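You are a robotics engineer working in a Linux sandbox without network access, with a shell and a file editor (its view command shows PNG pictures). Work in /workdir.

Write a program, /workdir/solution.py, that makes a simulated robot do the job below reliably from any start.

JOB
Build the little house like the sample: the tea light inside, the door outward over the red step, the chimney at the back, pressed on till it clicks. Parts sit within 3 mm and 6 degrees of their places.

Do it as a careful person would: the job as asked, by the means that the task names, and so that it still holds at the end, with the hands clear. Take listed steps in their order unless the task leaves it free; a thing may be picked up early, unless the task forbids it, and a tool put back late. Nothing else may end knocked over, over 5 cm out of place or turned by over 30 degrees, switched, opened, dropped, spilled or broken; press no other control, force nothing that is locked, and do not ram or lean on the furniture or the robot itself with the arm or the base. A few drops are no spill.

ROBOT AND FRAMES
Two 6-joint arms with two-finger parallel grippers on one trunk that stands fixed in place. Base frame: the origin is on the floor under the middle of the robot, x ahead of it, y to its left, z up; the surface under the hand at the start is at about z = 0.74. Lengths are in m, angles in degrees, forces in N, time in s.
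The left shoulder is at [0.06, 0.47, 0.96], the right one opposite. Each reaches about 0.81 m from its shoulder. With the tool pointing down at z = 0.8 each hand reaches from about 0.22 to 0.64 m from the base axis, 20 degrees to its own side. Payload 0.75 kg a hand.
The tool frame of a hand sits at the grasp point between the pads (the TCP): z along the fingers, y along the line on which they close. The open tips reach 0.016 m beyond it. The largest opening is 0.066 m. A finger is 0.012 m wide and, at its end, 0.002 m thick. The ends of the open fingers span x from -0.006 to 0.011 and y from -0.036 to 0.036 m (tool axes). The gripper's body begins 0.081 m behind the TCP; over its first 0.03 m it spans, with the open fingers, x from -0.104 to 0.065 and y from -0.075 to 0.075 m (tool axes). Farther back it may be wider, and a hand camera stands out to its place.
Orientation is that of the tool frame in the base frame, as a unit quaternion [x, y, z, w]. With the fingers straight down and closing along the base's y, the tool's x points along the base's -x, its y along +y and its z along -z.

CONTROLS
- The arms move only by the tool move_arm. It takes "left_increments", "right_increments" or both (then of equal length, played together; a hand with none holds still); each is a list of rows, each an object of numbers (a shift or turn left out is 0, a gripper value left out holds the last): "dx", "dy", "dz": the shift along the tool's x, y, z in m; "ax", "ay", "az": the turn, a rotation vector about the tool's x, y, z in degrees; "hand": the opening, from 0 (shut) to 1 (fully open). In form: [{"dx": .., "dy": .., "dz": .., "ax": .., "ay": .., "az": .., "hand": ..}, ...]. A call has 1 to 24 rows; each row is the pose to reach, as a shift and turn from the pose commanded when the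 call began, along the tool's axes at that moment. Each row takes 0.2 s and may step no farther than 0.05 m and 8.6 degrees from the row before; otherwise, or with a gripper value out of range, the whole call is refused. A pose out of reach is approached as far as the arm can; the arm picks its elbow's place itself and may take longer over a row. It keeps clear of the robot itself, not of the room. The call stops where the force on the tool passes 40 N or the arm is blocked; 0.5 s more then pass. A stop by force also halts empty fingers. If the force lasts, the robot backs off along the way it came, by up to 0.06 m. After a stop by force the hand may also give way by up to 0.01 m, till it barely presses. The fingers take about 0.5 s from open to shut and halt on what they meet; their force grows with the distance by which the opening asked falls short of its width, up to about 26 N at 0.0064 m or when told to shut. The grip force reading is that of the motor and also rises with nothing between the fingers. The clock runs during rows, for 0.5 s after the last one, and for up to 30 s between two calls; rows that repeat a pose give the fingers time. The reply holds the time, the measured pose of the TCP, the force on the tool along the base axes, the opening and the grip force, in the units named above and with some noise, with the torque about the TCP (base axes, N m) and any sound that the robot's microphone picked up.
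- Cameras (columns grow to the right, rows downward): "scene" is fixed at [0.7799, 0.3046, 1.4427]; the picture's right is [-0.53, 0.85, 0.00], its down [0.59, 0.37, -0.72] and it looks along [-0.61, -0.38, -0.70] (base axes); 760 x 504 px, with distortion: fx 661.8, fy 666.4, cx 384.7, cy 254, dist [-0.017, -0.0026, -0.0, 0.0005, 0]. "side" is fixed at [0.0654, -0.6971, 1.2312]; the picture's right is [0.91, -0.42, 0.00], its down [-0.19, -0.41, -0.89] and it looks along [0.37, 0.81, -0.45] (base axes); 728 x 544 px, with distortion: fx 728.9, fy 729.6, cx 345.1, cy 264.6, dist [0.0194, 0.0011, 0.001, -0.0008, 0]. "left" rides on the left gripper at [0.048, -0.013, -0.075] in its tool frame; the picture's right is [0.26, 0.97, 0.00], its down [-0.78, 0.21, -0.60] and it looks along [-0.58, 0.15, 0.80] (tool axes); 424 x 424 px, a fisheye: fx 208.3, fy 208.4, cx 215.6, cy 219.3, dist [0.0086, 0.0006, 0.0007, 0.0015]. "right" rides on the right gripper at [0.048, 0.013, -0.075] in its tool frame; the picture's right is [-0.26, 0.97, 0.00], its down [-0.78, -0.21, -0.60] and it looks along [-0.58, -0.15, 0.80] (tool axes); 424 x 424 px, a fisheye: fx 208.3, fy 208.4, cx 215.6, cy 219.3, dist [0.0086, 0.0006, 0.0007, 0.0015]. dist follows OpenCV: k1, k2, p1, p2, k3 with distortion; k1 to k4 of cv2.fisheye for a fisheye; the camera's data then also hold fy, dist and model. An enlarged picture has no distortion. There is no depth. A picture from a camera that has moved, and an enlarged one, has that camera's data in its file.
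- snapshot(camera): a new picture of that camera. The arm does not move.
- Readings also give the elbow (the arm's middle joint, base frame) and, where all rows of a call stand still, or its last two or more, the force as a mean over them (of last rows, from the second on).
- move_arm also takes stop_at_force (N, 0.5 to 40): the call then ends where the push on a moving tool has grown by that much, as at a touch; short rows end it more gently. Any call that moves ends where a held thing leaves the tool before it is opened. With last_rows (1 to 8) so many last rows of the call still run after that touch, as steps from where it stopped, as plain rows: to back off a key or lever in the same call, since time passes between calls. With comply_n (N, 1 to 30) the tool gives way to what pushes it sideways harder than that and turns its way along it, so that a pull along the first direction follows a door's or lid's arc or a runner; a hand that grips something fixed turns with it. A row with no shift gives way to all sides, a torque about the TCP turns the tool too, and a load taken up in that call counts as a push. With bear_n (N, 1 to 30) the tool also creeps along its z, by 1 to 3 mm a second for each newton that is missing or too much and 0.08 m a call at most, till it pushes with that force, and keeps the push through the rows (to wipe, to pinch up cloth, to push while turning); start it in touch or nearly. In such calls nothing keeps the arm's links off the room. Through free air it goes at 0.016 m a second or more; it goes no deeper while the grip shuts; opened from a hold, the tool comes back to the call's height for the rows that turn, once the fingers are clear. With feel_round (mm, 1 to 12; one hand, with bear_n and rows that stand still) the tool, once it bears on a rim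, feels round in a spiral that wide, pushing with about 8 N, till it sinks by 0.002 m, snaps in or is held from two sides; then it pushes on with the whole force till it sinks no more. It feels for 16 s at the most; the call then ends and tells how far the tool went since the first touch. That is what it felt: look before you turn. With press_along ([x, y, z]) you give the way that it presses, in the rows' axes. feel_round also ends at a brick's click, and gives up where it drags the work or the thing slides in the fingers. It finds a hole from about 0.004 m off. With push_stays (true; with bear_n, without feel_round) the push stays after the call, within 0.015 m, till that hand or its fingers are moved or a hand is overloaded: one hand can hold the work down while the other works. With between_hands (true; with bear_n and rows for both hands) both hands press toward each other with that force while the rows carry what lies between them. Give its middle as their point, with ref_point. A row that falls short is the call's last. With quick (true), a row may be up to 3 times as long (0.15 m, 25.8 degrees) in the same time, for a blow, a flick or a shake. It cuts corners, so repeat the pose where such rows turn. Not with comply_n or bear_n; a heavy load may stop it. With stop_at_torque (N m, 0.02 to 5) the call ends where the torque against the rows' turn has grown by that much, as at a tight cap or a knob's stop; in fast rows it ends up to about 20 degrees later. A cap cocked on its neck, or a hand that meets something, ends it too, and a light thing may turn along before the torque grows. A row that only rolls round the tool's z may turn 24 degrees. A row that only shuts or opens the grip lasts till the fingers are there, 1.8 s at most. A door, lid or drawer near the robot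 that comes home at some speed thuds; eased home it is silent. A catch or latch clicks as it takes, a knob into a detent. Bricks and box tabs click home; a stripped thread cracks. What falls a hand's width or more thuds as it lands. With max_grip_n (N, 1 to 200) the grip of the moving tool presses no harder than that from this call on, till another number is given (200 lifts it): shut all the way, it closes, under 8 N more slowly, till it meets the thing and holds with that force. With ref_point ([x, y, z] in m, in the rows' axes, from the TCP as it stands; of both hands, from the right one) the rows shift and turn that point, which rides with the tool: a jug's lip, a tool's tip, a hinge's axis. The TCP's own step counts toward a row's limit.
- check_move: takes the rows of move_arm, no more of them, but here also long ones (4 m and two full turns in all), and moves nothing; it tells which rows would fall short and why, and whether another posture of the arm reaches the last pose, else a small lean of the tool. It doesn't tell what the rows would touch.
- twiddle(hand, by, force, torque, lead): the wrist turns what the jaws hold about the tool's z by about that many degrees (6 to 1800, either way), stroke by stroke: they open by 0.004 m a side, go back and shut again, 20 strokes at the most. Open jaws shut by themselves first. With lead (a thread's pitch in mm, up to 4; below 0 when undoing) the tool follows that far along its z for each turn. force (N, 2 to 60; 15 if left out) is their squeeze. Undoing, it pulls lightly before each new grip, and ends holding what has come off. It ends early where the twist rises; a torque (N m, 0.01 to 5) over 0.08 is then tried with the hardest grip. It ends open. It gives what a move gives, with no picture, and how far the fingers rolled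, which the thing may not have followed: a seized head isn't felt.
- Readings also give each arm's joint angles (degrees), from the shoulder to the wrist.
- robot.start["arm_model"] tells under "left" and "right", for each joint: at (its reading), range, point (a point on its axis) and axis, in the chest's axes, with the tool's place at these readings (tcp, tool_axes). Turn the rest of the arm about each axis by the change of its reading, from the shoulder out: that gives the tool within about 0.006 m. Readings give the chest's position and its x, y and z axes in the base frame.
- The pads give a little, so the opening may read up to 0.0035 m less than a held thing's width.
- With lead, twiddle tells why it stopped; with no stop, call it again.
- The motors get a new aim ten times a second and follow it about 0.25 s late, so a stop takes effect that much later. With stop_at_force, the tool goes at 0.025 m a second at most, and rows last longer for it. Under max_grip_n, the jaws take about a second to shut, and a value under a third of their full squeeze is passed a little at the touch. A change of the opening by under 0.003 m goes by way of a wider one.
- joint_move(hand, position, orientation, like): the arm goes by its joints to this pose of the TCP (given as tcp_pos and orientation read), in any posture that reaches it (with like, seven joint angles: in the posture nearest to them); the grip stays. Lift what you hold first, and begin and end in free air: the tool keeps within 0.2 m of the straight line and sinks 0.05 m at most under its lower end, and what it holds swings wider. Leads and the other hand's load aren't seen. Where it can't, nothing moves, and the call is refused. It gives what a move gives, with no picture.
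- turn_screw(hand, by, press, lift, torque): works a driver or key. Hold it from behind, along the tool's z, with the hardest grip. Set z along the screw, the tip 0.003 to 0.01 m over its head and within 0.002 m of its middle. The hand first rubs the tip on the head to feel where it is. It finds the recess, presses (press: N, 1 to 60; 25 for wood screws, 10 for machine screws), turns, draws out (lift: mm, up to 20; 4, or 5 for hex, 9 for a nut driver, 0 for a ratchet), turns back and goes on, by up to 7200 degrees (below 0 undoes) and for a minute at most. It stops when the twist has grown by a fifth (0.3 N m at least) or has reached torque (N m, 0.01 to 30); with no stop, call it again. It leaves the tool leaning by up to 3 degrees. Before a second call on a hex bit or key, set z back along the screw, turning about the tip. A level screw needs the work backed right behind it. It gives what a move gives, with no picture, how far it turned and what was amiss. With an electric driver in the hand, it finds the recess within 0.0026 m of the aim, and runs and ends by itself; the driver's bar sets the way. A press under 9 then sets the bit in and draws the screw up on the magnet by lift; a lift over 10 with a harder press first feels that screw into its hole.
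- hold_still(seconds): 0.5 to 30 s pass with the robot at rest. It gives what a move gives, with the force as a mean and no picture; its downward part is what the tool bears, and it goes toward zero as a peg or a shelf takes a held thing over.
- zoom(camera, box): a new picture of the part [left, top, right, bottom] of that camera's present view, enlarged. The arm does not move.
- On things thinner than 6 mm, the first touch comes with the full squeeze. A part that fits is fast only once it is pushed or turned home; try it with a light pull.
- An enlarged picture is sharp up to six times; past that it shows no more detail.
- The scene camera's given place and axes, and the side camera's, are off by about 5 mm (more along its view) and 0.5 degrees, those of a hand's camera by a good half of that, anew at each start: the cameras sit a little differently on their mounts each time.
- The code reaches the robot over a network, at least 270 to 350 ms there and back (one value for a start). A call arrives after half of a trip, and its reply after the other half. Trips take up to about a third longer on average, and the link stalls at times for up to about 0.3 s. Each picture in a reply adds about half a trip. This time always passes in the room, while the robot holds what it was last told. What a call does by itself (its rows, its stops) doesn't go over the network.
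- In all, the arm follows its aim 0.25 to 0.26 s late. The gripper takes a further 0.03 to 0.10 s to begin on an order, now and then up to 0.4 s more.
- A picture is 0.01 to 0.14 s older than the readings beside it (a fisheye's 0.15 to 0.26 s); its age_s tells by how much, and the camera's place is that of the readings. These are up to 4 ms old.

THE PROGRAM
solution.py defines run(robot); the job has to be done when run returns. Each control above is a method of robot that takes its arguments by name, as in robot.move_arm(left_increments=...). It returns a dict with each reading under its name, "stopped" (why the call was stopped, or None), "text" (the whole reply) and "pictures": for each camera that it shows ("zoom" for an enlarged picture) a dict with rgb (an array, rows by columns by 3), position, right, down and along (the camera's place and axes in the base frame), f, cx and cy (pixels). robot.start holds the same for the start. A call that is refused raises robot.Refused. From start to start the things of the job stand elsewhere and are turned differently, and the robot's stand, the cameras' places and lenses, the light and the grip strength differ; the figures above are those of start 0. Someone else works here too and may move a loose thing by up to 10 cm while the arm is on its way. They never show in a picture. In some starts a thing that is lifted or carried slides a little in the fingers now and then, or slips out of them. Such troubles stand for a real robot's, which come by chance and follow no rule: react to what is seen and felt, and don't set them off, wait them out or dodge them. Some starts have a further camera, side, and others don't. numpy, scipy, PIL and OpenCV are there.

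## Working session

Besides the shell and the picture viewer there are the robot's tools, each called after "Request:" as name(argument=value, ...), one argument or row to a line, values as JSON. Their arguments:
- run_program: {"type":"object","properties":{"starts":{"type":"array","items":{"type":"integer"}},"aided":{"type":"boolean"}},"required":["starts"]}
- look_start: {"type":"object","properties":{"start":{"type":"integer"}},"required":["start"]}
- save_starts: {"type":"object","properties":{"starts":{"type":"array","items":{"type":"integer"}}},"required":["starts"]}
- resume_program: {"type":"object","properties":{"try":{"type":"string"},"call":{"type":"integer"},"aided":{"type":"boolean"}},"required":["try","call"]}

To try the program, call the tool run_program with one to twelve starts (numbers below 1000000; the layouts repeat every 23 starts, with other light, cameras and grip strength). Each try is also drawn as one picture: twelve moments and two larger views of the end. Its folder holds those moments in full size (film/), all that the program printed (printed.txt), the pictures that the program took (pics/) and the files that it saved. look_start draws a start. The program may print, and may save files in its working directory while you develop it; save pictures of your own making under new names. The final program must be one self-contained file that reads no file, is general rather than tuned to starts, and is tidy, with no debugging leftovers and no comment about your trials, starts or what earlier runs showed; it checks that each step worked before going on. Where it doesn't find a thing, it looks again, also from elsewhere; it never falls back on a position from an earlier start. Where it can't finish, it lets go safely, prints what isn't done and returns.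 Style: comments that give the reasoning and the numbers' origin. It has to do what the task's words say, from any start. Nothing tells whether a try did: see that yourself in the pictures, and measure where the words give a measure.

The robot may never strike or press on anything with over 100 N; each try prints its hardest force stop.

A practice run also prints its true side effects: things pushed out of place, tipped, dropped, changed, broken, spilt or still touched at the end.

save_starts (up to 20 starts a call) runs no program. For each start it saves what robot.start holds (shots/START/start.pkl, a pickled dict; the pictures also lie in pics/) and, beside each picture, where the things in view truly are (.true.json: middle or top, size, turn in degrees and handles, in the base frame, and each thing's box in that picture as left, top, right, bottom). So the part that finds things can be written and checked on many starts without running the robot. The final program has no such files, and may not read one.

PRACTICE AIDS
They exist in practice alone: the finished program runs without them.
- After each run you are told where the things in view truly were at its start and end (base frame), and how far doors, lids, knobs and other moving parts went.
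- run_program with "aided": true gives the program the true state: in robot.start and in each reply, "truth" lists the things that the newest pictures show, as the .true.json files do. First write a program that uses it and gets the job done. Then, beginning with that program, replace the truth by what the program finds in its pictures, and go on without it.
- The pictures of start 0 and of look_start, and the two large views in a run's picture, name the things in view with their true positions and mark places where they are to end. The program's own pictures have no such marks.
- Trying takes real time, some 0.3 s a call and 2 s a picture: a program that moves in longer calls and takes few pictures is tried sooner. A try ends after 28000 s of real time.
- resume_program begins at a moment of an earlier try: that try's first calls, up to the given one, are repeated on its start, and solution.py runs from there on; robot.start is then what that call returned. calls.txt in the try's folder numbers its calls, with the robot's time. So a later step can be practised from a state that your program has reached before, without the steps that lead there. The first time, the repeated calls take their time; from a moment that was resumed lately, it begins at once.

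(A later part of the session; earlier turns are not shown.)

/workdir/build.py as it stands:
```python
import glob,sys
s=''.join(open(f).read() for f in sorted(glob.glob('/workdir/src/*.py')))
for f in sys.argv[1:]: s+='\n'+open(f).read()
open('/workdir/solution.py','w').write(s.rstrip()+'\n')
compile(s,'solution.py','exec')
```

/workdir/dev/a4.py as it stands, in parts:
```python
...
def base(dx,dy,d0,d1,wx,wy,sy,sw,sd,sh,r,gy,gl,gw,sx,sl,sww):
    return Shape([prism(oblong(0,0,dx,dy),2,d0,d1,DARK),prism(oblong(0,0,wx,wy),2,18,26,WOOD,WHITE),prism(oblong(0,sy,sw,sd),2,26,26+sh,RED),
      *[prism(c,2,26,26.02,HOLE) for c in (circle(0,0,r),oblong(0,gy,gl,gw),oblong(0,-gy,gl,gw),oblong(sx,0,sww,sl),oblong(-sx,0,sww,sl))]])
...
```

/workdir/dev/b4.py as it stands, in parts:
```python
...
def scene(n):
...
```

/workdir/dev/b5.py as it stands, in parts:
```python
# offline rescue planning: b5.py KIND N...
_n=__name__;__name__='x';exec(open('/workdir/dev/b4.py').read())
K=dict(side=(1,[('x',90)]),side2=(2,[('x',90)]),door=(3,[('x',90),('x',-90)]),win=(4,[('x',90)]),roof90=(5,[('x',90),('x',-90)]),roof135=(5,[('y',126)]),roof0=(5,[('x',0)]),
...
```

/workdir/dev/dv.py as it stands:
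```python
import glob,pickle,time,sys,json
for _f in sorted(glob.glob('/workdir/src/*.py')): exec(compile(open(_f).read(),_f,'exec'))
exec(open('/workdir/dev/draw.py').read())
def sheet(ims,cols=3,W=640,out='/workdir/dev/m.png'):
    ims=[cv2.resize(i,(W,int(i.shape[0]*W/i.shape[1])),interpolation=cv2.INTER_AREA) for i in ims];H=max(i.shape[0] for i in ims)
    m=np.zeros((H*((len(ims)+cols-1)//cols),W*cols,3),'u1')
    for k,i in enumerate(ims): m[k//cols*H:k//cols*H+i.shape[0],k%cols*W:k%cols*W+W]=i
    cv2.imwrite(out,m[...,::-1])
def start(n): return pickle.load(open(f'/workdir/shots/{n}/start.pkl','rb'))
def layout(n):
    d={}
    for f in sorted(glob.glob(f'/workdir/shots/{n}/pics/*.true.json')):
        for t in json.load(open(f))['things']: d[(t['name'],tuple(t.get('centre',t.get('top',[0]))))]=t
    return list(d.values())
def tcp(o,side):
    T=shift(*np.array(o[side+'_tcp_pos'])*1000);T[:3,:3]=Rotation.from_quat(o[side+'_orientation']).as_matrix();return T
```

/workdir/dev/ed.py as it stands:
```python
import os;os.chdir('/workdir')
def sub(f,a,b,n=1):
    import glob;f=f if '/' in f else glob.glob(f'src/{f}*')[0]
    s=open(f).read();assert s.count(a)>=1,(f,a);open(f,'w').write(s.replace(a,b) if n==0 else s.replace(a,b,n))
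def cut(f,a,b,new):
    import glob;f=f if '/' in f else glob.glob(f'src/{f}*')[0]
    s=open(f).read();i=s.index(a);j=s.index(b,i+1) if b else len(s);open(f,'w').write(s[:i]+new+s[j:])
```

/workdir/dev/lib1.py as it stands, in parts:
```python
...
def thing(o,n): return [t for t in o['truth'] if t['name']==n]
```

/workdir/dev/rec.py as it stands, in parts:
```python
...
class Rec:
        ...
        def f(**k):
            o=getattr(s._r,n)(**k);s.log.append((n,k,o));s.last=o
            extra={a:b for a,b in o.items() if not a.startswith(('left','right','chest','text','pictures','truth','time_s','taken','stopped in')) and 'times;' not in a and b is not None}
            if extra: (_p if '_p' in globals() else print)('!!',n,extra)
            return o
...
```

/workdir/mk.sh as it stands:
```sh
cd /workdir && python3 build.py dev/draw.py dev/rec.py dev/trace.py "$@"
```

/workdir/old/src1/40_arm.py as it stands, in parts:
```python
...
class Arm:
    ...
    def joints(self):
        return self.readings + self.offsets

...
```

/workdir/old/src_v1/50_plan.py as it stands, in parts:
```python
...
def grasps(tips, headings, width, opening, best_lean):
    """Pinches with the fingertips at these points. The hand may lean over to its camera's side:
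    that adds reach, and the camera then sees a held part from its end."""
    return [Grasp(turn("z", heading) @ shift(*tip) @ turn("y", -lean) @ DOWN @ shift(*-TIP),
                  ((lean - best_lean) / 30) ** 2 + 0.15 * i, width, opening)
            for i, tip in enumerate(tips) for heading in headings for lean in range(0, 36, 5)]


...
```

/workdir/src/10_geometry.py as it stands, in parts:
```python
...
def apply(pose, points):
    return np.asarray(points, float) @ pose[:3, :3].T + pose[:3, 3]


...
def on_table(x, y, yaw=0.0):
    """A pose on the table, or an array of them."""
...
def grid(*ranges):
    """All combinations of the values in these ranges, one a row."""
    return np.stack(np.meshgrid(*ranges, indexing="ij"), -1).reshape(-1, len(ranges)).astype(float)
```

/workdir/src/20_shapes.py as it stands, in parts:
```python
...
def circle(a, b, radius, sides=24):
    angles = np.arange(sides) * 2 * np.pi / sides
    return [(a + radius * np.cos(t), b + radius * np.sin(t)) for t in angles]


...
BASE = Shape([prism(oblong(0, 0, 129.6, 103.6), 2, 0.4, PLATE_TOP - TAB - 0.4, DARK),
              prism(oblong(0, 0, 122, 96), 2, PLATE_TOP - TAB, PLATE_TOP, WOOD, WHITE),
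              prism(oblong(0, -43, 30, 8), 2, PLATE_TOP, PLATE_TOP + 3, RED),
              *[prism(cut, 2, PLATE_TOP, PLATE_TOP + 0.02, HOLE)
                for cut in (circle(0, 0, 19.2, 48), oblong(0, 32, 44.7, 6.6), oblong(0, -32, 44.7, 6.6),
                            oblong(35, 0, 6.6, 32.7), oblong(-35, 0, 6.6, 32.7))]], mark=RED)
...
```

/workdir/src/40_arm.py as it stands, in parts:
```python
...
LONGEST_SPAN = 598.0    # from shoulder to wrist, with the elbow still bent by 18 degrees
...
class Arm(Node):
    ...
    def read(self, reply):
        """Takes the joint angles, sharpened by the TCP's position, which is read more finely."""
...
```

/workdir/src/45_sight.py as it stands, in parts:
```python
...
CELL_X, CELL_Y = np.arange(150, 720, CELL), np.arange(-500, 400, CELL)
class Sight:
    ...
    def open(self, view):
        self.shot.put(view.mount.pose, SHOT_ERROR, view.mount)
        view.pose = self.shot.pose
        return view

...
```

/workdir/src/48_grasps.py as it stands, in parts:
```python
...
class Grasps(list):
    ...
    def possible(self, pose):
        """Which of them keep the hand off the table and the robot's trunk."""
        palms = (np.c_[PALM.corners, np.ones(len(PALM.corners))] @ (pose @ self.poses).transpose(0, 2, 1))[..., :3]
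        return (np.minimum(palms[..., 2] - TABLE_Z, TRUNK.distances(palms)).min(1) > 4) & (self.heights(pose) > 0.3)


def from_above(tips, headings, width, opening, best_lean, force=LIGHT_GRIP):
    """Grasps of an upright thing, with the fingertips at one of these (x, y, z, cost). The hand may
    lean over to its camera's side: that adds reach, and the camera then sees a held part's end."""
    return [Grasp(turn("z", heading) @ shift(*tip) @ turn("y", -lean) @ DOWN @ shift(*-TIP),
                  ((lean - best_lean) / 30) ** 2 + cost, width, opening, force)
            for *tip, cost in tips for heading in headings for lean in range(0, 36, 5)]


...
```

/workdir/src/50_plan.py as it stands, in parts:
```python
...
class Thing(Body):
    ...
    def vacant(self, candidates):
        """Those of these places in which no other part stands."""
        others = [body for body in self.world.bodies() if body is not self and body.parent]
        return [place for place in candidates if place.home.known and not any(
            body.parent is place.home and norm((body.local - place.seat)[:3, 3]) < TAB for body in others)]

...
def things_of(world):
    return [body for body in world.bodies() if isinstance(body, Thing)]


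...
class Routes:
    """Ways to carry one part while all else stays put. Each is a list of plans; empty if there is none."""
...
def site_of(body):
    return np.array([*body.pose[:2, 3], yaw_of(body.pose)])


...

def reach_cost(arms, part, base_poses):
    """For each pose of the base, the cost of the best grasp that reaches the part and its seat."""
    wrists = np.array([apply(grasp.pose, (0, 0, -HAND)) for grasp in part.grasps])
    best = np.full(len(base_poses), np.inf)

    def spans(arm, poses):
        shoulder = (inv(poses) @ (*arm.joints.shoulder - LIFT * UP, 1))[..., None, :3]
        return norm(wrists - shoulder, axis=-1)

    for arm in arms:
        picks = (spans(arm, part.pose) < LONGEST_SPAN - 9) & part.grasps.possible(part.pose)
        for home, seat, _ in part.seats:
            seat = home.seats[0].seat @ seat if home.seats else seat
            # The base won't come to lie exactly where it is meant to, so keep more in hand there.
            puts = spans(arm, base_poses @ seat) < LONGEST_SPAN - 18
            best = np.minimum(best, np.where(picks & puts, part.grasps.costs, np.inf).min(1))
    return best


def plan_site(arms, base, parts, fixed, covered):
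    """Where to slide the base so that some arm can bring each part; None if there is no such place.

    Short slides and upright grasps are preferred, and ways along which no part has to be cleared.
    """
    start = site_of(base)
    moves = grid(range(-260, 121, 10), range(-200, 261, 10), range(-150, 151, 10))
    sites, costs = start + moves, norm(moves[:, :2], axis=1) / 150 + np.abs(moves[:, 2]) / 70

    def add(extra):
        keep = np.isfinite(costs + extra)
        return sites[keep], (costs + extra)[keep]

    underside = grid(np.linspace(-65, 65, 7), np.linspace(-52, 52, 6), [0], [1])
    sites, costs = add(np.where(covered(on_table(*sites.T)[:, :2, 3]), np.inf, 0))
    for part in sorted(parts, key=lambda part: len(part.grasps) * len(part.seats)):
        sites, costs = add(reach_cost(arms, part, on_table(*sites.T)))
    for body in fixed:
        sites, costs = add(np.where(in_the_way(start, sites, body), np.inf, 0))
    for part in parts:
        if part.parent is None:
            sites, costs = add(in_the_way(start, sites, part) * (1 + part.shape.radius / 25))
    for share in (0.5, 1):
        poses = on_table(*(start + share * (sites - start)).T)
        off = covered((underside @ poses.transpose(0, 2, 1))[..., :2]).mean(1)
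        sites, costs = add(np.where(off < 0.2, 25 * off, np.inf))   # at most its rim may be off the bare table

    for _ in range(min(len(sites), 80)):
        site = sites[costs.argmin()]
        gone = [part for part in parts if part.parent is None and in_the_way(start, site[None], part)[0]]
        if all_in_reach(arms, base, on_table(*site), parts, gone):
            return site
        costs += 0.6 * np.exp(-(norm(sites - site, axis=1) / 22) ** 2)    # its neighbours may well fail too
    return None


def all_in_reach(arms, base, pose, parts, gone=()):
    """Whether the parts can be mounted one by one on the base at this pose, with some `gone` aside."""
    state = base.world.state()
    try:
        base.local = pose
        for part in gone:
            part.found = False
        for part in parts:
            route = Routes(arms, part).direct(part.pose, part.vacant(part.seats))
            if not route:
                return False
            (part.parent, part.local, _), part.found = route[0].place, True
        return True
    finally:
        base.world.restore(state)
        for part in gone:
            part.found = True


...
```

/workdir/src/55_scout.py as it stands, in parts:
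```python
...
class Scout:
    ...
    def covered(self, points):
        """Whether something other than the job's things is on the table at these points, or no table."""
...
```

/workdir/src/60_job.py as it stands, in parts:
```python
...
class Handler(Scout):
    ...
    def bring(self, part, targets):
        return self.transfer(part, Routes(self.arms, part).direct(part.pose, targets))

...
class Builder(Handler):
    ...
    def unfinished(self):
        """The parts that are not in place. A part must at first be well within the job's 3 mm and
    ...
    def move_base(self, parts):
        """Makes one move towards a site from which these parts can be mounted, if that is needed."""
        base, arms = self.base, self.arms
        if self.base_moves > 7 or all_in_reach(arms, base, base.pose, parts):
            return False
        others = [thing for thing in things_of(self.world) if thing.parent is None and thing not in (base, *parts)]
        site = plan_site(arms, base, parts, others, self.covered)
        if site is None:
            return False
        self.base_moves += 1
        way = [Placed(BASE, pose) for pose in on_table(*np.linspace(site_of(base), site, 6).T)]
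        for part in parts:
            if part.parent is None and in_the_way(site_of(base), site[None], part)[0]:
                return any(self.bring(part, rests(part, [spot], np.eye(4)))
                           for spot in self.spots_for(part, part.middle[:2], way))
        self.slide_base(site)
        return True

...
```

```bash
cd /workdir; cat > /tmp/t.py <<'E'
__name__='x';exec(open('/workdir/dev/b4.py').read());ims=[]
for n in (1,2,20):
    B=scene(n);B.bring(B.light,B.light.seats);parts=B.unfinished()
    site=plan_site(B.arms,B.base,parts,[B.holder,B.sample],B.covered);print(n,site,site_of(B.base))
    im=np.repeat((~B.covered(grid(CELL_X,CELL_Y)).reshape(len(CELL_X),-1,1)*200+40).astype('u1'),3,2);im=cv2.resize(im,None,fx=5,fy=5,interpolation=0)
    P=lambda p:(np.asarray(p)[...,1::-1]+(502,-148)).astype(np.int32)
    for t in things_of(B.world): cv2.polylines(im,[cv2.convexHull(P(t.corners))],1,(0,0,0),2)
    if site is not None: cv2.polylines(im,[cv2.convexHull(P(apply(on_table(*site),BASE.corners)))],1,(255,0,0),2)
    for a in B.arms:
        for r in (590,690): cv2.circle(im,P(a.joints.shoulder).tolist(),r,(0,0,255))
    ims.append(im)
sheet(ims,3,520)
E
python3 /tmp/t.py
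```

```text
1 None [ 433. -130. -144.]
2 None [ 573. -121.   37.]
20 None [ 591. -120.  -96.]
```

View /workdir/dev/m.png

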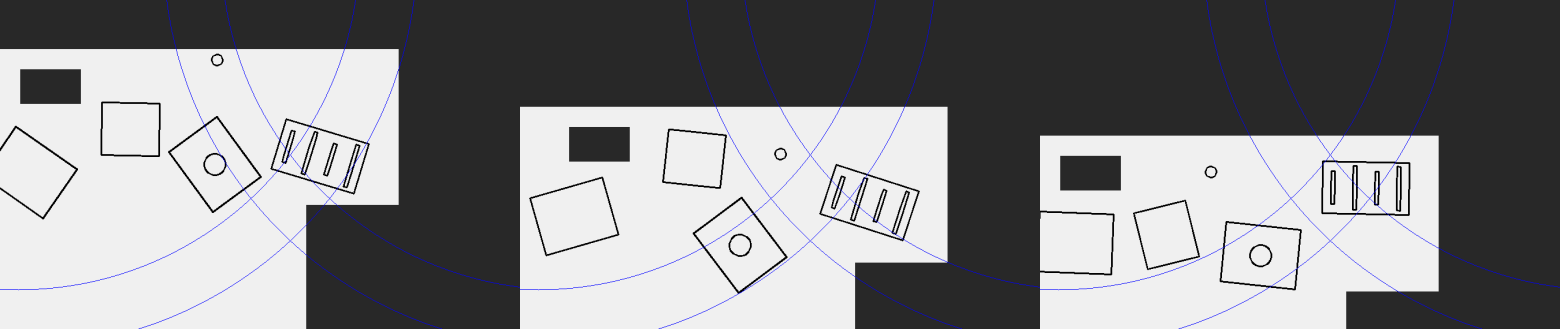

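```bash
cd /workdir; cat > /tmp/t.py <<'E'
__name__='x';exec(open('/workdir/dev/b4.py').read());ims=[]
from collections import Counter
d0=Routes.direct;rc=reach_cost
def direct(s,*a):
    r=d0(s,*a)
    if not r: F.append((s.part.name,site_of(B.base).round()))
    return r
def reach_cost(arms,part,poses):
    r=rc(arms,part,poses);print(part.name,len(poses),np.isfinite(r).sum(),end='; ');return r
itw=in_the_way
def in_the_way(s,sites,b):
    r=itw(s,sites,b)
    if len(sites)>1: print(b.name,len(sites),(~r).sum(),end='; ')
    return r
Routes.direct=direct
for n in (1,2,20):
    F=[];B=scene(n);B.bring(B.light,B.light.seats);parts=B.unfinished()
    site=plan_site(B.arms,B.base,parts,[B.holder,B.sample],B.covered);print('\n',n,site,Counter(f[0] for f in F),F[:3])
E
python3 /tmp/t.py
```

```text
door gable 46035 16956; window gable 16956 15140; roof 15140 12108; side wall 12108 12104; side wall 12104 10739; chimney 10739 10335; holder 10335 480; sample 480 480; roof 480 371; chimney 480 0; 
 1 None Counter({'chimney': 80}) [('chimney', array([ 293., -100.,  -94.])), ('chimney', array([ 313., -100.,  -84.])), ('chimney', array([ 313., -120.,  -94.]))]
door gable 51553 10195; window gable 10195 9220; roof 9220 5455; side wall 5455 3652; side wall 3652 3551; chimney 3551 3551; holder 3551 359; sample 359 359; roof 359 0; chimney 359 0; 
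 2 None Counter({'chimney': 63}) [('chimney', array([413., -31., -13.])), ('chimney', array([413., -41., -13.])), ('chimney', array([413., -31., -13.]))]
door gable 45849 7136; window gable 7136 5752; roof 5752 2507; side wall 2507 2497; side wall 2497 1957; chimney 1957 1598; holder 1598 0; 
 20 None Counter() []
```

```bash
cd /workdir; python3 - <<'E'
exec(open('dev/ed.py').read())
sub('50','''            route = Routes(arms, part).direct(part.pose, part.vacant(part.seats))
''','''            seats = part.vacant(part.seats)
            route = Routes(arms, part).direct(seats[0].pose if part in gone else part.pose, seats)
''')
sub('48','for lean in range(0, 36, 5)]','for lean in range(0, max(best_lean + 31, 36), 5)]')
E
export OMP_NUM_THREADS=1 OPENBLAS_NUM_THREADS=1; (python3 dev/b4.py 1 2 4 9 10 > /tmp/a & python3 dev/b4.py 20 17 18 6 8 > /tmp/b; wait); cat /tmp/a /tmp/b | sed 's/\/w17 c[0-9.]*//g; s/->roof[^l]*lean[0-9]*//; s/  */ /g' | cut -c1-260
```

```text
1 5s tea:r0 chi:r5 ->[ 280. -215.] lean5 slide:r0[-140 30 50] sid:r15 sid:l25 doo:l15 win:l20 roo:r0 chi:r0 
2 3s tea:r15 roo:r5 ->[ 420. -230.] lean5 chi:r0 ->[ 375. -145.] lean0 slide:r15[-160 90 -50] sid:l30 sid:l25 doo:l25 win:l15 roo:r5 chi:r15 
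4 3s tea:r0 slide:r0[-50 150 0] sid:r15 sid:r15 doo:r10 win:l25 roo:r0 chi:r15 
9 1s tea:r15 slide:r20[-160 70 0] sid:l25 sid:l25 doo:l5 win:l25 roo:r10 chi:r5 
10 2s tea:r15 slide:r15[-150 60 -40] sid:r35 sid:l25 doo:l25 win:l15 roo:r5 chi:r15 
20 1s tea:r15 slide:r20[-140 10 80] sid:r25 sid:l40 doo:r40 win:l40 roo:r5 chi:r15 
17 2s tea:r10 chi:r0 ->[ 405. -145.] lean0 slide:r10[-110 90 -50] sid:r35 sid:l25 doo:l40 win:l25 roo:r10 chi:r15 
18 1s tea:r0 sid:r15 sid:r25 doo:r10 win:r35 roo:r5 chi:r5 
6 1s tea:r0 sid:r15 sid:r15 doo:r10 win:r35 roo:r0 chi:r0 
8 1s tea:r10 sid:l15 sid:l20 doo:l15 win:l35 roo:r20 chi:r10 
```

```bash
cd /workdir; python3 - <<'E'
exec(open('dev/ed.py').read())
sub('50','''def reach_cost(arms, part, base_poses):
    """For each pose of the base, the cost of the best grasp that reaches the part and its seat."""''','''def reach_cost(arms, part, base_poses, relayed):
    """For each pose of the base, the cost of the best grasp that reaches the part's seat and,
    unless the other arm relays it, the part."""''')
sub('50','picks = (spans(arm, part.pose) < LONGEST_SPAN - 9) & part.grasps.possible(part.pose)','picks = (spans(arm, part.pose) < LONGEST_SPAN - 9) & part.grasps.possible(part.pose) | relayed')
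sub('50','def plan_site(arms, base, parts, fixed, covered):','def plan_site(arms, base, parts, relayed, covered):')
sub('50','reach_cost(arms, part, on_table(*sites.T)))','reach_cost(arms, part, on_table(*sites.T), part in relayed))')
sub('50','''    for body in fixed:
        sites, costs = add(np.where(in_the_way(start, sites, body), np.inf, 0))
    for part in parts:
        if part.parent is None:
            sites, costs = add(in_the_way(start, sites, part) * (1 + part.shape.radius / 25))
''','''    for thing in things_of(base.world):
        if thing.parent is None and thing is not base:
            clearing = 1 + thing.shape.radius / 25 if thing in parts else np.inf
            sites, costs = add(np.where(in_the_way(start, sites, thing), clearing, 0))
''')
sub('50','on_table(*site), parts, gone):','on_table(*site), parts, gone + relayed):')
sub('50','with some `gone` aside."""','''without
    regard to where those that are `gone` stand now."""''')
cut('60','        if self.base_moves > 7','        self.base_moves += 1','''        walls = [part for part in parts if part.parent is self.holder]
        for relayed in ([], walls[-1:], walls):     # as few as can be go from one arm to the other
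            if self.base_moves > 7 or all_in_reach(arms, base, base.pose, parts, relayed):
                return False
            site = plan_site(arms, base, parts, relayed, self.covered)
            if site is not None:
                break
        else:
            return False
''')
E
export OMP_NUM_THREADS=1 OPENBLAS_NUM_THREADS=1; python3 dev/b4.py 20 2 | cut -c1-200; sh mk.sh
```

```text
20 2s tea:r15 slide:r20[-140   10   80] sid:r25 sid:l40 doo:r40 win:l40 roo:r5 chi:r15/w17 c0.7 ->roof[459. -83.] lean15 
2 3s tea:r15 roo:r5 ->[ 420. -230.] lean5 chi:r0/w17 c0.1 ->[ 375. -145.] lean0 slide:r15[-160   90  -50] sid:l30 sid:l25 doo:l25 win:l15 roo:r5 chi:r15/w17 c0.7 ->roof[419.  -4.] lean15 
```

Request:
run_program(
  starts=[66,14,47,71,49,50,51,52,53,54,55,57],
  aided=true,
)

```text
start 66: the program ran to its end; ended at 736 s after 310 calls; force stops 0; side effects: none; picture: runs/023_start66/film.png
truly, at the start (base frame, m): house base middle [0.591, -0.12, 0.754], turned -96.0 degrees; battery tea light middle [0.449, -0.065, 0.758], turned 6.0 degrees; door gable middle [0.474, 0.043, 0.801], turned -1.0 degrees; window gable middle [0.475, 0.119, 0.801], turned -1.0 degrees; side wall middle [0.474, 0.081, 0.782], turned -1.0 degrees; side wall middle [0.474, 0.005, 0.782], turned -1.0 degrees; house roof middle [0.555, -0.283, 0.777], turned -166.0 degrees; chimney middle [0.446, -0.206, 0.752], turned -20.0 degrees; parts holder middle [0.474, 0.062, 0.748], turned -91.0 degrees; sample card middle [0.449, -0.415, 0.752], turned -90.0 degrees
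truly, at the end (base frame, m): house base middle [0.446, -0.117, 0.754], turned -17.0 degrees; battery tea light middle [0.446, -0.116, 0.776], turned 49.0 degrees; door gable middle [0.47, 0.042, 0.801], turned -1.0 degrees; window gable middle [0.471, 0.117, 0.801], turned -1.0 degrees; side wall middle [0.479, -0.127, 0.792], turned 73.0 degrees; house roof middle [0.555, -0.283, 0.777], turned -166.0 degrees; chimney middle [0.446, -0.206, 0.752], turned -20.0 degrees; sample card middle [0.449, -0.415, 0.752], turned -90.0 degrees; finished house middle [0.569, -0.441, 0.823], turned -92.0 degrees
@166 Trouble: the side wall slipped out of the fingers.
@303 Trouble: no arm can bring the side wall to its place.
@305 Trouble: no arm can bring the side wall to its place.
@307 Trouble: no arm can bring the side wall to its place.
@309 Trouble: no arm can bring the side wall to its place.
Not done; not in place: side wall, door gable, window gable, roof, chimney.

start 14: the program ran to its end; ended at 920 s after 435 calls; force stops 0; side effects: none; picture: runs/023_start14/film.png
truly, at the start (base frame, m): house base middle [0.455, 0.017, 0.754], turned 156.0 degrees; battery tea light middle [0.273, 0.04, 0.758], turned 54.0 degrees; door gable middle [0.366, 0.176, 0.801], turned 21.0 degrees; window gable middle [0.34, 0.247, 0.801], turned 21.0 degrees; side wall middle [0.353, 0.212, 0.782], turned 21.0 degrees; side wall middle [0.38, 0.141, 0.782], turned 21.0 degrees; house roof middle [0.295, -0.112, 0.777], turned 102.0 degrees; chimney middle [0.407, -0.1, 0.752], turned -13.0 degrees; finished house middle [0.468, -0.261, 0.823], turned -55.0 degrees; parts holder middle [0.36, 0.194, 0.748], turned -69.0 degrees; sample card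 middle [0.299, -0.265, 0.752], turned -90.0 degrees; blue rag middle [0.589, 0.266, 0.743], its own corners [[0.507, 0.336, 0.743], [0.519, 0.189, 0.743], [0.665, 0.197, 0.746], [0.654, 0.344, 0.743]], 100% lying open
truly, at the end (base frame, m): house base middle [0.455, 0.017, 0.754], turned 156.0 degrees; battery tea light middle [0.455, 0.017, 0.776], turned -180.0 degrees; door gable middle [0.468, 0.047, 0.811], turned 156.0 degrees; window gable middle [0.442, -0.012, 0.811], turned -24.0 degrees; side wall middle [0.487, 0.003, 0.792], turned 66.0 degrees; side wall middle [0.423, 0.031, 0.792], turned -114.0 degrees; house roof middle [0.455, 0.018, 0.856], turned 156.0 degrees; chimney middle [0.444, -0.008, 0.894], turned -9.0 degrees; staff middle [0.425, -0.487, 0.817], turned -90.0 degrees; toy drum middle [0.34, -0.5, 0.752], turned -90.0 degrees; hat bobble middle [0.28, -0.5, 0.749], turned -90.0 degrees; nutcracker arm middle [0.425, -0.535, 0.78], turned -90.0 degrees; nutcracker body middle [0.315, -0.6, 0.778], turned -100.0 degrees; sample card middle [0.299, -0.265, 0.752], turned -90.0 degrees; nutcracker arm middle [0.425, -0.583, 0.78], turned -90.0 degrees; parts holder middle [0.425, -0.535, 0.754], turned -90.0 degrees
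The house is built.

start 47: the program ran to its end; ended at 755 s after 366 calls; force stops 0; side effects: none; picture: runs/023_start47/film.png
truly, at the start (base frame, m): house base middle [0.433, -0.13, 0.754], turned -144.0 degrees; battery tea light middle [0.31, -0.027, 0.758], turned -67.0 degrees; door gable middle [0.414, 0.034, 0.801], turned -17.0 degrees; window gable middle [0.436, 0.107, 0.801], turned -17.0 degrees; side wall middle [0.425, 0.07, 0.782], turned -17.0 degrees; side wall middle [0.403, -0.003, 0.782], turned -17.0 degrees; house roof middle [0.372, -0.276, 0.777], turned -91.0 degrees; chimney middle [0.252, -0.126, 0.752], turned 35.0 degrees; parts holder middle [0.419, 0.052, 0.748], turned -107.0 degrees; finished house middle [0.447, -0.451, 0.823], turned -125.0 degrees; sample card middle [0.299, -0.415, 0.752], turned -90.0 degrees; blue rag middle [0.589, 0.116, 0.743], its own corners [[0.507, 0.186, 0.743], [0.519, 0.039, 0.743], [0.665, 0.047, 0.746], [0.654, 0.194, 0.743]], 100% lying open; staff middle [0.425, -0.637, 0.817], turned -90.0 degrees
truly, at the end (base frame, m): house base middle [0.376, -0.124, 0.754], turned -95.0 degrees; battery tea light middle [0.376, -0.125, 0.776], turned -43.0 degrees; door gable middle [0.344, -0.122, 0.811], turned -95.0 degrees; window gable middle [0.408, -0.128, 0.811], turned -95.0 degrees; side wall middle [0.379, -0.09, 0.792], turned -5.0 degrees; side wall middle [0.373, -0.159, 0.792], turned -5.0 degrees; house roof middle [0.376, -0.125, 0.856], turned -95.0 degrees; chimney middle [0.404, -0.127, 0.894], turned -91.0 degrees; sample card middle [0.299, -0.415, 0.752], turned -90.0 degrees; finished house middle [0.447, -0.451, 0.823], turned -125.0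 degrees; staff middle [0.425, -0.637, 0.817], turned -90.0 degrees; toy drum middle [0.34, -0.65, 0.752], turned -90.0 degrees; hat bobble middle [0.28, -0.65, 0.749], turned -90.0 degrees; nutcracker arm middle [0.425, -0.685, 0.78], turned -90.0 degrees; parts holder middle [0.425, -0.685, 0.754], turned -90.0 degrees; decoupage glue lid middle [0.583, -0.652, 0.832], turned -110.0 degrees
The house is built.

start 71: the program ran to its end; ended at 983 s after 461 calls; force stops 0; side effects: none; picture: runs/023_start71/film.png
truly, at the start (base frame, m): house base middle [0.573, -0.121, 0.754], turned 37.0 degrees; battery tea light middle [0.391, -0.101, 0.758], turned 87.0 degrees; door gable middle [0.493, 0.085, 0.801], turned -18.0 degrees; window gable middle [0.517, 0.158, 0.801], turned -18.0 degrees; side wall middle [0.505, 0.122, 0.782], turned -18.0 degrees; side wall middle [0.481, 0.049, 0.782], turned -18.0 degrees; house roof middle [0.423, -0.2, 0.777], turned -96.0 degrees; chimney middle [0.415, -0.051, 0.752], turned 65.0 degrees; sample card middle [0.399, -0.365, 0.752], turned -90.0 degrees; parts holder middle [0.499, 0.103, 0.748], turned -108.0 degrees; finished house middle [0.523, -0.408, 0.823], turned -74.0 degrees
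truly, at the end (base frame, m): house base middle [0.414, -0.035, 0.754], turned -4.0 degrees; battery tea light middle [0.414, -0.035, 0.776], turned 53.0 degrees; door gable middle [0.411, -0.067, 0.811], turned -5.0 degrees; window gable middle [0.416, -0.003, 0.811], turned -5.0 degrees; side wall middle [0.379, -0.032, 0.792], turned -95.0 degrees; side wall middle [0.449, -0.038, 0.792], turned -95.0 degrees; house roof middle [0.414, -0.035, 0.856], turned -5.0 degrees; chimney middle [0.416, -0.007, 0.894], turned 123.0 degrees; sample card middle [0.399, -0.365, 0.752], turned -90.0 degrees; finished house middle [0.523, -0.408, 0.823], turned -74.0 degrees; hat bobble middle [0.38, -0.6, 0.749], turned -90.0 degrees; staff middle [0.525, -0.587, 0.817], turned -90.0 degrees; toy drum middle [0.44, -0.6, 0.752], turned -90.0 degrees; nutcracker body middle [0.415, -0.7, 0.778], turned -100.0 degrees; nutcracker arm middle [0.525, -0.635, 0.78], turned -90.0 degrees; parts holder middle [0.525, -0.635, 0.754], turned -90.0 degrees
@92 Trouble: the roof is not where it was.
The house is built.

start 49: the program ran to its end; ended at 857 s after 407 calls; force stops 0; side effects: none; picture: runs/023_start49/film.png
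truly, at the start (base frame, m): house base middle [0.471, -0.022, 0.754], turned 30.0 degrees; battery tea light middle [0.297, 0.159, 0.758], turned -121.0 degrees; door gable middle [0.416, 0.165, 0.801], turned 10.0 degrees; window gable middle [0.403, 0.24, 0.801], turned 10.0 degrees; side wall middle [0.41, 0.202, 0.782], turned 10.0 degrees; side wall middle [0.423, 0.128, 0.782], turned 10.0 degrees; house roof middle [0.308, -0.085, 0.777], turned -86.0 degrees; chimney middle [0.329, 0.09, 0.752], turned -14.0 degrees; finished house middle [0.429, -0.276, 0.823], turned -99.0 degrees; sample card middle [0.299, -0.265, 0.752], turned -90.0 degrees; parts holder middle [0.413, 0.184, 0.748], turned -80.0 degrees; staff middle [0.425, -0.487, 0.817], turned -90.0 degrees; blue rag middle [0.589, 0.266, 0.743], its own corners [[0.507, 0.336, 0.743], [0.519, 0.189, 0.743], [0.665, 0.197, 0.746], [0.654, 0.344, 0.743]], 100% lying open; toy drum middle [0.34, -0.5, 0.752], turned -90.0 degrees; hat bobble middle [0.28, -0.5, 0.749], turned -90.0 degrees
truly, at the end (base frame, m): house base middle [0.432, 0.007, 0.754], turned 8.0 degrees; battery tea light middle [0.432, 0.008, 0.776], turned -107.0 degrees; door gable middle [0.437, -0.025, 0.811], turned 8.0 degrees; window gable middle [0.428, 0.039, 0.811], turned 9.0 degrees; side wall middle [0.398, 0.001, 0.792], turned -82.0 degrees; house roof middle [0.433, 0.007, 0.856], turned 9.0 degrees; chimney middle [0.428, 0.034, 0.894], turned 24.0 degrees; staff middle [0.425, -0.487, 0.817], turned -90.0 degrees; finished house middle [0.429, -0.276, 0.823], turned -99.0 degrees; sample card middle [0.299, -0.265, 0.752], turned -90.0 degrees; hat bobble middle [0.28, -0.5, 0.749], turned -90.0 degrees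; toy drum middle [0.34, -0.5, 0.752], turned -90.0 degrees; nutcracker arm middle [0.425, -0.535, 0.78], turned -90.0 degrees; nutcracker body middle [0.315, -0.6, 0.778], turned -100.0 degrees; parts holder middle [0.425, -0.535, 0.754], turned -90.0 degrees; nutcracker arm middle [0.425, -0.583, 0.78], turned -90.0 degrees
The house is built.

start 50: the program ran to its end; ended at 978 s after 474 calls; force stops 0; side effects: none; picture: runs/023_start50/film.png
truly, at the start (base frame, m): house base middle [0.47, -0.212, 0.754], turned -5.0 degrees; battery tea light middle [0.362, -0.121, 0.758], turned -97.0 degrees; door gable middle [0.301, 0.03, 0.801], turned -4.0 degrees; window gable middle [0.307, 0.106, 0.801], turned -4.0 degrees; side wall middle [0.304, 0.068, 0.782], turned -4.0 degrees; side wall middle [0.298, -0.008, 0.782], turned -4.0 degrees; house roof middle [0.323, -0.253, 0.777], turned -89.0 degrees; chimney middle [0.243, -0.204, 0.752], turned 133.0 degrees; parts holder middle [0.303, 0.049, 0.748], turned -94.0 degrees; blue rag middle [0.589, 0.116, 0.743], its own corners [[0.507, 0.186, 0.743], [0.519, 0.039, 0.743], [0.665, 0.047, 0.746], [0.654, 0.194, 0.743]], 100% lying open; finished house middle [0.43, -0.435, 0.823], turned -121.0 degrees; sample card middle [0.299, -0.415, 0.752], turned -90.0 degrees
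truly, at the end (base frame, m): house base middle [0.426, -0.081, 0.754], turned -6.0 degrees; battery tea light middle [0.427, -0.081, 0.776], turned -130.0 degrees; door gable middle [0.424, -0.113, 0.811], turned -6.0 degrees; window gable middle [0.43, -0.05, 0.811], turned -6.0 degrees; side wall middle [0.392, -0.078, 0.792], turned 85.0 degrees; side wall middle [0.461, -0.085, 0.792], turned 84.0 degrees; house roof middle [0.427, -0.082, 0.856], turned -6.0 degrees; chimney middle [0.429, -0.054, 0.894], turned 6.0 degrees; finished house middle [0.43, -0.435, 0.823], turned -121.0 degrees; sample card middle [0.299, -0.415, 0.752], turned -90.0 degrees; hat bobble middle [0.28, -0.65, 0.749], turned -90.0 degrees; toy drum middle [0.34, -0.65, 0.752], turned -90.0 degrees; parts holder middle [0.425, -0.685, 0.754], turned -90.0 degrees; nutcracker body middle [0.315, -0.75, 0.778], turned -100.0 degrees; decoupage glue lid middle [0.583, -0.652, 0.832], turned -110.0 degrees; nutcracker arm middle [0.425, -0.733, 0.78], turned -90.0 degrees
@209 Trouble: the side wall has turned in the fingers.
The house is built.

start 51: the program ran to its end; ended at 588 s after 239 calls; force stops 0; side effects: none; picture: runs/023_start51/film.png
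truly, at the start (base frame, m): house base middle [0.471, -0.036, 0.754], turned 15.0 degrees; battery tea light middle [0.326, -0.063, 0.758], turned 139.0 degrees; door gable middle [0.371, 0.138, 0.801], turned -7.0 degrees; window gable middle [0.38, 0.214, 0.801], turned -7.0 degrees; side wall middle [0.376, 0.176, 0.782], turned -7.0 degrees; side wall middle [0.366, 0.101, 0.782], turned -7.0 degrees; house roof middle [0.441, -0.176, 0.777], turned -83.0 degrees; chimney middle [0.231, 0.012, 0.752], turned 12.0 degrees; finished house middle [0.449, -0.341, 0.823], turned -85.0 degrees; sample card middle [0.299, -0.315, 0.752], turned -90.0 degrees; parts holder middle [0.373, 0.157, 0.748], turned -97.0 degrees; blue rag middle [0.589, 0.216, 0.743], its own corners [[0.507, 0.286, 0.743], [0.519, 0.139, 0.743], [0.665, 0.147, 0.746], [0.654, 0.294, 0.743]], 100% lying open; staff middle [0.425, -0.537, 0.817], turned -90.0 degrees
truly, at the end (base frame, m): house base middle [0.471, -0.036, 0.754], turned 15.0 degrees; battery tea light middle [0.326, -0.063, 0.758], turned 139.0 degrees; door gable middle [0.371, 0.138, 0.801], turned -7.0 degrees; window gable middle [0.38, 0.214, 0.801], turned -7.0 degrees; side wall middle [0.376, 0.176, 0.782], turned -7.0 degrees; side wall middle [0.366, 0.101, 0.782], turned -7.0 degrees; house roof middle [0.441, -0.176, 0.777], turned -83.0 degrees; chimney middle [0.231, 0.012, 0.752], turned 12.0 degrees; sample card middle [0.299, -0.315, 0.752], turned -90.0 degrees; finished house middle [0.449, -0.341, 0.823], turned -85.0 degrees; staff middle [0.425, -0.537, 0.817], turned -90.0 degrees; hat bobble middle [0.28, -0.55, 0.749], turned -90.0 degrees; toy drum middle [0.34, -0.55, 0.752], turned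 -90.0 degrees; nutcracker arm middle [0.425, -0.585, 0.78], turned -90.0 degrees; parts holder middle [0.425, -0.585, 0.754], turned -90.0 degrees; nutcracker body middle [0.315, -0.65, 0.778], turned -100.0 degrees
@124 Trouble: the chimney is not to be found.
@238 Trouble: the chimney is not to be found.
Not done; not in place: tea light, side wall, side wall, door gable, window gable, roof, chimney.

start 52: the program ran to its end; ended at 721 s after 333 calls; force stops 0; side effects: none; picture: runs/023_start52/film.png
truly, at the start (base frame, m): house base middle [0.467, -0.264, 0.754], turned -115.0 degrees; battery tea light middle [0.369, -0.127, 0.758], turned -102.0 degrees; door gable middle [0.355, -0.005, 0.801], turned -7.0 degrees; window gable middle [0.365, 0.071, 0.801], turned -7.0 degrees; side wall middle [0.36, 0.033, 0.782], turned -7.0 degrees; side wall middle [0.35, -0.042, 0.782], turned -7.0 degrees; house roof middle [0.313, -0.347, 0.777], turned -93.0 degrees; chimney middle [0.293, -0.147, 0.752], turned 177.0 degrees; parts holder middle [0.358, 0.014, 0.748], turned -97.0 degrees; finished house middle [0.457, -0.504, 0.823], turned -70.0 degrees; sample card middle [0.299, -0.465, 0.752], turned -90.0 degrees; blue rag middle [0.589, 0.066, 0.743], its own corners [[0.507, 0.136, 0.743], [0.519, -0.011, 0.743], [0.665, -0.003, 0.746], [0.654, 0.144, 0.743]], 100% lying open; staff middle [0.425, -0.687, 0.817], turned -90.0 degrees; decoupage glue lid middle [0.583, -0.702, 0.832], turned -110.0 degrees
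truly, at the end (base frame, m): house base middle [0.467, -0.264, 0.754], turned -115.0 degrees; battery tea light middle [0.467, -0.264, 0.776], turned -128.0 degrees; door gable middle [0.437, -0.25, 0.811], turned -115.0 degrees; window gable middle [0.496, -0.278, 0.811], turned 66.0 degrees; side wall middle [0.481, -0.231, 0.792], turned -25.0 degrees; side wall middle [0.452, -0.295, 0.792], turned -25.0 degrees; house roof middle [0.467, -0.264, 0.856], turned -115.0 degrees; chimney middle [0.492, -0.276, 0.894], turned 154.0 degrees; sample card middle [0.299, -0.465, 0.752], turned -90.0 degrees; finished house middle [0.457, -0.504, 0.823], turned -70.0 degrees; staff middle [0.425, -0.687, 0.817], turned -90.0 degrees; hat bobble middle [0.28, -0.7, 0.749], turned -90.0 degrees; toy drum middle [0.34, -0.7, 0.752], turned -90.0 degrees; nutcracker arm middle [0.425, -0.735, 0.78], turned -90.0 degrees
The house is built.

start 53: the program ran to its end; ended at 975 s after 446 calls; force stops 0; side effects: none; picture: runs/023_start53/film.png
truly, at the start (base frame, m): house base middle [0.487, -0.021, 0.754], turned -86.0 degrees; battery tea light middle [0.355, 0.001, 0.758], turned -109.0 degrees; door gable middle [0.363, 0.142, 0.801], turned -7.0 degrees; window gable middle [0.373, 0.218, 0.801], turned -7.0 degrees; side wall middle [0.368, 0.18, 0.782], turned -7.0 degrees; side wall middle [0.358, 0.105, 0.782], turned -7.0 degrees; house roof middle [0.417, -0.164, 0.777], turned -176.0 degrees; chimney middle [0.306, -0.035, 0.752], turned -2.0 degrees; parts holder middle [0.366, 0.161, 0.748], turned -97.0 degrees; sample card middle [0.349, -0.315, 0.752], turned -90.0 degrees; finished house middle [0.52, -0.331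, 0.823], turned -69.0 degrees
truly, at the end (base frame, m): house base middle [0.425, -0.03, 0.754], turned -97.0 degrees; battery tea light middle [0.426, -0.031, 0.776], turned -145.0 degrees; door gable middle [0.393, -0.026, 0.811], turned -96.0 degrees; window gable middle [0.457, -0.034, 0.811], turned -96.0 degrees; side wall middle [0.429, 0.004, 0.792], turned -7.0 degrees; side wall middle [0.421, -0.065, 0.792], turned -6.0 degrees; house roof middle [0.426, -0.03, 0.856], turned -97.0 degrees; chimney middle [0.453, -0.034, 0.894], turned 82.0 degrees; staff middle [0.475, -0.537, 0.817], turned -90.0 degrees; sample card middle [0.349, -0.315, 0.752], turned -90.0 degrees; hat bobble middle [0.33, -0.55, 0.749], turned -90.0 degrees; toy drum middle [0.39, -0.55, 0.752], turned -90.0 degrees; finished house middle [0.52, -0.331, 0.823], turned -69.0 degrees; nutcracker arm middle [0.475, -0.585, 0.78], turned -90.0 degrees; nutcracker body middle [0.365, -0.65, 0.778], turned -100.0 degrees; parts holder middle [0.475, -0.585, 0.754], turned -90.0 degrees
The house is built.

start 54: the program ran to its end; ended at 1013 s after 447 calls; force stops 0; side effects: none; picture: runs/023_start54/film.png
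truly, at the start (base frame, m): house base middle [0.453, -0.005, 0.754], turned -175.0 degrees; battery tea light middle [0.285, -0.006, 0.758], turned -63.0 degrees; door gable middle [0.365, 0.167, 0.801], turned -17.0 degrees; window gable middle [0.386, 0.24, 0.801], turned -17.0 degrees; side wall middle [0.376, 0.204, 0.782], turned -17.0 degrees; side wall middle [0.354, 0.131, 0.782], turned -17.0 degrees; house roof middle [0.327, -0.132, 0.777], turned -90.0 degrees; chimney middle [0.344, 0.029, 0.752], turned 91.0 degrees; parts holder middle [0.37, 0.185, 0.748], turned -107.0 degrees; finished house middle [0.415, -0.294, 0.823], turned -76.0 degrees; sample card middle [0.299, -0.265, 0.752], turned -90.0 degrees; blue rag middle [0.589, 0.266, 0.743], its own corners [[0.507, 0.336, 0.743], [0.519, 0.189, 0.743], [0.665, 0.197, 0.746], [0.654, 0.344, 0.743]], 100% lying open; staff middle [0.425, -0.487, 0.817], turned -90.0 degrees
truly, at the end (base frame, m): house base middle [0.453, -0.005, 0.754], turned -175.0 degrees; battery tea light middle [0.452, -0.006, 0.776], turned -145.0 degrees; door gable middle [0.45, 0.027, 0.811], turned -174.0 degrees; window gable middle [0.456, -0.037, 0.811], turned 6.0 degrees; side wall middle [0.488, -0.002, 0.792], turned -85.0 degrees; side wall middle [0.418, -0.009, 0.792], turned -85.0 degrees; house roof middle [0.453, -0.005, 0.856], turned -175.0 degrees; chimney middle [0.455, -0.033, 0.894], turned 96.0 degrees; staff middle [0.425, -0.487, 0.817], turned -90.0 degrees; hat bobble middle [0.28, -0.5, 0.749], turned -90.0 degrees; toy drum middle [0.34, -0.5, 0.752], turned -90.0 degrees; nutcracker arm middle [0.425, -0.535, 0.78], turned -90.0 degrees; finished house middle [0.415, -0.294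, 0.823], turned -76.0 degrees; nutcracker body middle [0.315, -0.6, 0.778], turned -100.0 degrees; nutcracker arm middle [0.425, -0.583, 0.78], turned -90.0 degrees; parts holder middle [0.425, -0.535, 0.754], turned -90.0 degrees
@263 Trouble: the roof slipped out of the fingers.
The house is built.

start 55: the program ran to its end; ended at 866 s after 388 calls; force stops 0; side effects: none; picture: runs/023_start55/film.png
truly, at the start (base frame, m): house base middle [0.56, -0.076, 0.754], turned -179.0 degrees; battery tea light middle [0.414, -0.071, 0.758], turned -100.0 degrees; door gable middle [0.528, 0.122, 0.801], turned -15.0 degrees; window gable middle [0.548, 0.196, 0.801], turned -15.0 degrees; side wall middle [0.538, 0.159, 0.782], turned -15.0 degrees; side wall middle [0.518, 0.085, 0.782], turned -15.0 degrees; house roof middle [0.38, -0.179, 0.777], turned 11.0 degrees; chimney middle [0.512, -0.214, 0.752], turned -169.0 degrees; sample card middle [0.399, -0.315, 0.752], turned -90.0 degrees; finished house middle [0.574, -0.326, 0.823], turned -75.0 degrees; parts holder middle [0.533, 0.141, 0.748], turned -105.0 degrees
truly, at the end (base frame, m): house base middle [0.42, -0.008, 0.754], turned 178.0 degrees; battery tea light middle [0.421, -0.008, 0.776], turned -43.0 degrees; door gable middle [0.422, 0.024, 0.811], turned 178.0 degrees; window gable middle [0.42, -0.04, 0.811], turned -3.0 degrees; side wall middle [0.455, -0.009, 0.792], turned -92.0 degrees; side wall middle [0.385, -0.006, 0.792], turned -92.0 degrees; house roof middle [0.421, -0.009, 0.856], turned 178.0 degrees; chimney middle [0.42, -0.037, 0.894], turned 12.0 degrees; staff middle [0.525, -0.537, 0.817], turned -90.0 degrees; hat bobble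 middle [0.38, -0.55, 0.749], turned -90.0 degrees; sample card middle [0.399, -0.315, 0.752], turned -90.0 degrees; toy drum middle [0.44, -0.55, 0.752], turned -90.0 degrees; nutcracker body middle [0.415, -0.65, 0.778], turned -100.0 degrees; nutcracker arm middle [0.525, -0.585, 0.78], turned -90.0 degrees; finished house middle [0.574, -0.326, 0.823], turned -75.0 degrees; parts holder middle [0.525, -0.585, 0.754], turned -90.0 degrees
The house is built.

start 57: the program ran to its end; ended at 813 s after 387 calls; force stops 0; side effects: none; picture: runs/023_start57/film.png
truly, at the start (base frame, m): house base middle [0.469, -0.159, 0.754], turned -44.0 degrees; battery tea light middle [0.234, 0.042, 0.758], turned 146.0 degrees; door gable middle [0.368, 0.065, 0.801], turned -27.0 degrees; window gable middle [0.402, 0.133, 0.801], turned -27.0 degrees; side wall middle [0.385, 0.099, 0.782], turned -27.0 degrees; side wall middle [0.351, 0.031, 0.782], turned -27.0 degrees; house roof middle [0.294, -0.248, 0.777], turned -101.0 degrees; chimney middle [0.306, -0.049, 0.752], turned -107.0 degrees; parts holder middle [0.377, 0.082, 0.748], turned -117.0 degrees; finished house middle [0.462, -0.377, 0.823], turned -76.0 degrees; sample card middle [0.299, -0.365, 0.752], turned -90.0 degrees; blue rag middle [0.589, 0.166, 0.743], its own corners [[0.507, 0.236, 0.743], [0.519, 0.089, 0.743], [0.665, 0.097, 0.746], [0.654, 0.244, 0.743]], 100% lying open; staff middle [0.425, -0.587, 0.817], turned -90.0 degrees; decoupage glue lid middle [0.583, -0.602, 0.832], turned -110.0 degrees; toy drum middle [0.34, -0.6, 0.752], turned -90.0 degrees; nutcracker arm middle [0.425, -0.635, 0.78], turned -90.0 degrees
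truly, at the end (base frame, m): house base middle [0.399, -0.087, 0.754], turned -25.0 degrees; battery tea light middle [0.398, -0.087, 0.776], turned 31.0 degrees; door gable middle [0.385, -0.117, 0.811], turned -25.0 degrees; window gable middle [0.413, -0.058, 0.811], turned -25.0 degrees; side wall middle [0.367, -0.072, 0.792], turned -115.0 degrees; side wall middle [0.43, -0.102, 0.792], turned 65.0 degrees; house roof middle [0.399, -0.088, 0.856], turned -25.0 degrees; chimney middle [0.41, -0.063, 0.894], turned 21.0 degrees; sample card middle [0.299, -0.365, 0.752], turned -90.0 degrees; finished house middle [0.462, -0.377, 0.823], turned -76.0 degrees; staff middle [0.425, -0.587, 0.817], turned -90.0 degrees; hat bobble middle [0.28, -0.6, 0.749], turned -90.0 degrees; toy drum middle [0.34, -0.6, 0.752], turned -90.0 degrees; nutcracker arm middle [0.425, -0.635, 0.78], turned -90.0 degrees; parts holder middle [0.425, -0.635, 0.754], turned -90.0 degrees; decoupage glue lid middle [0.583, -0.602, 0.832], turned -110.0 degrees
The house is built.
```

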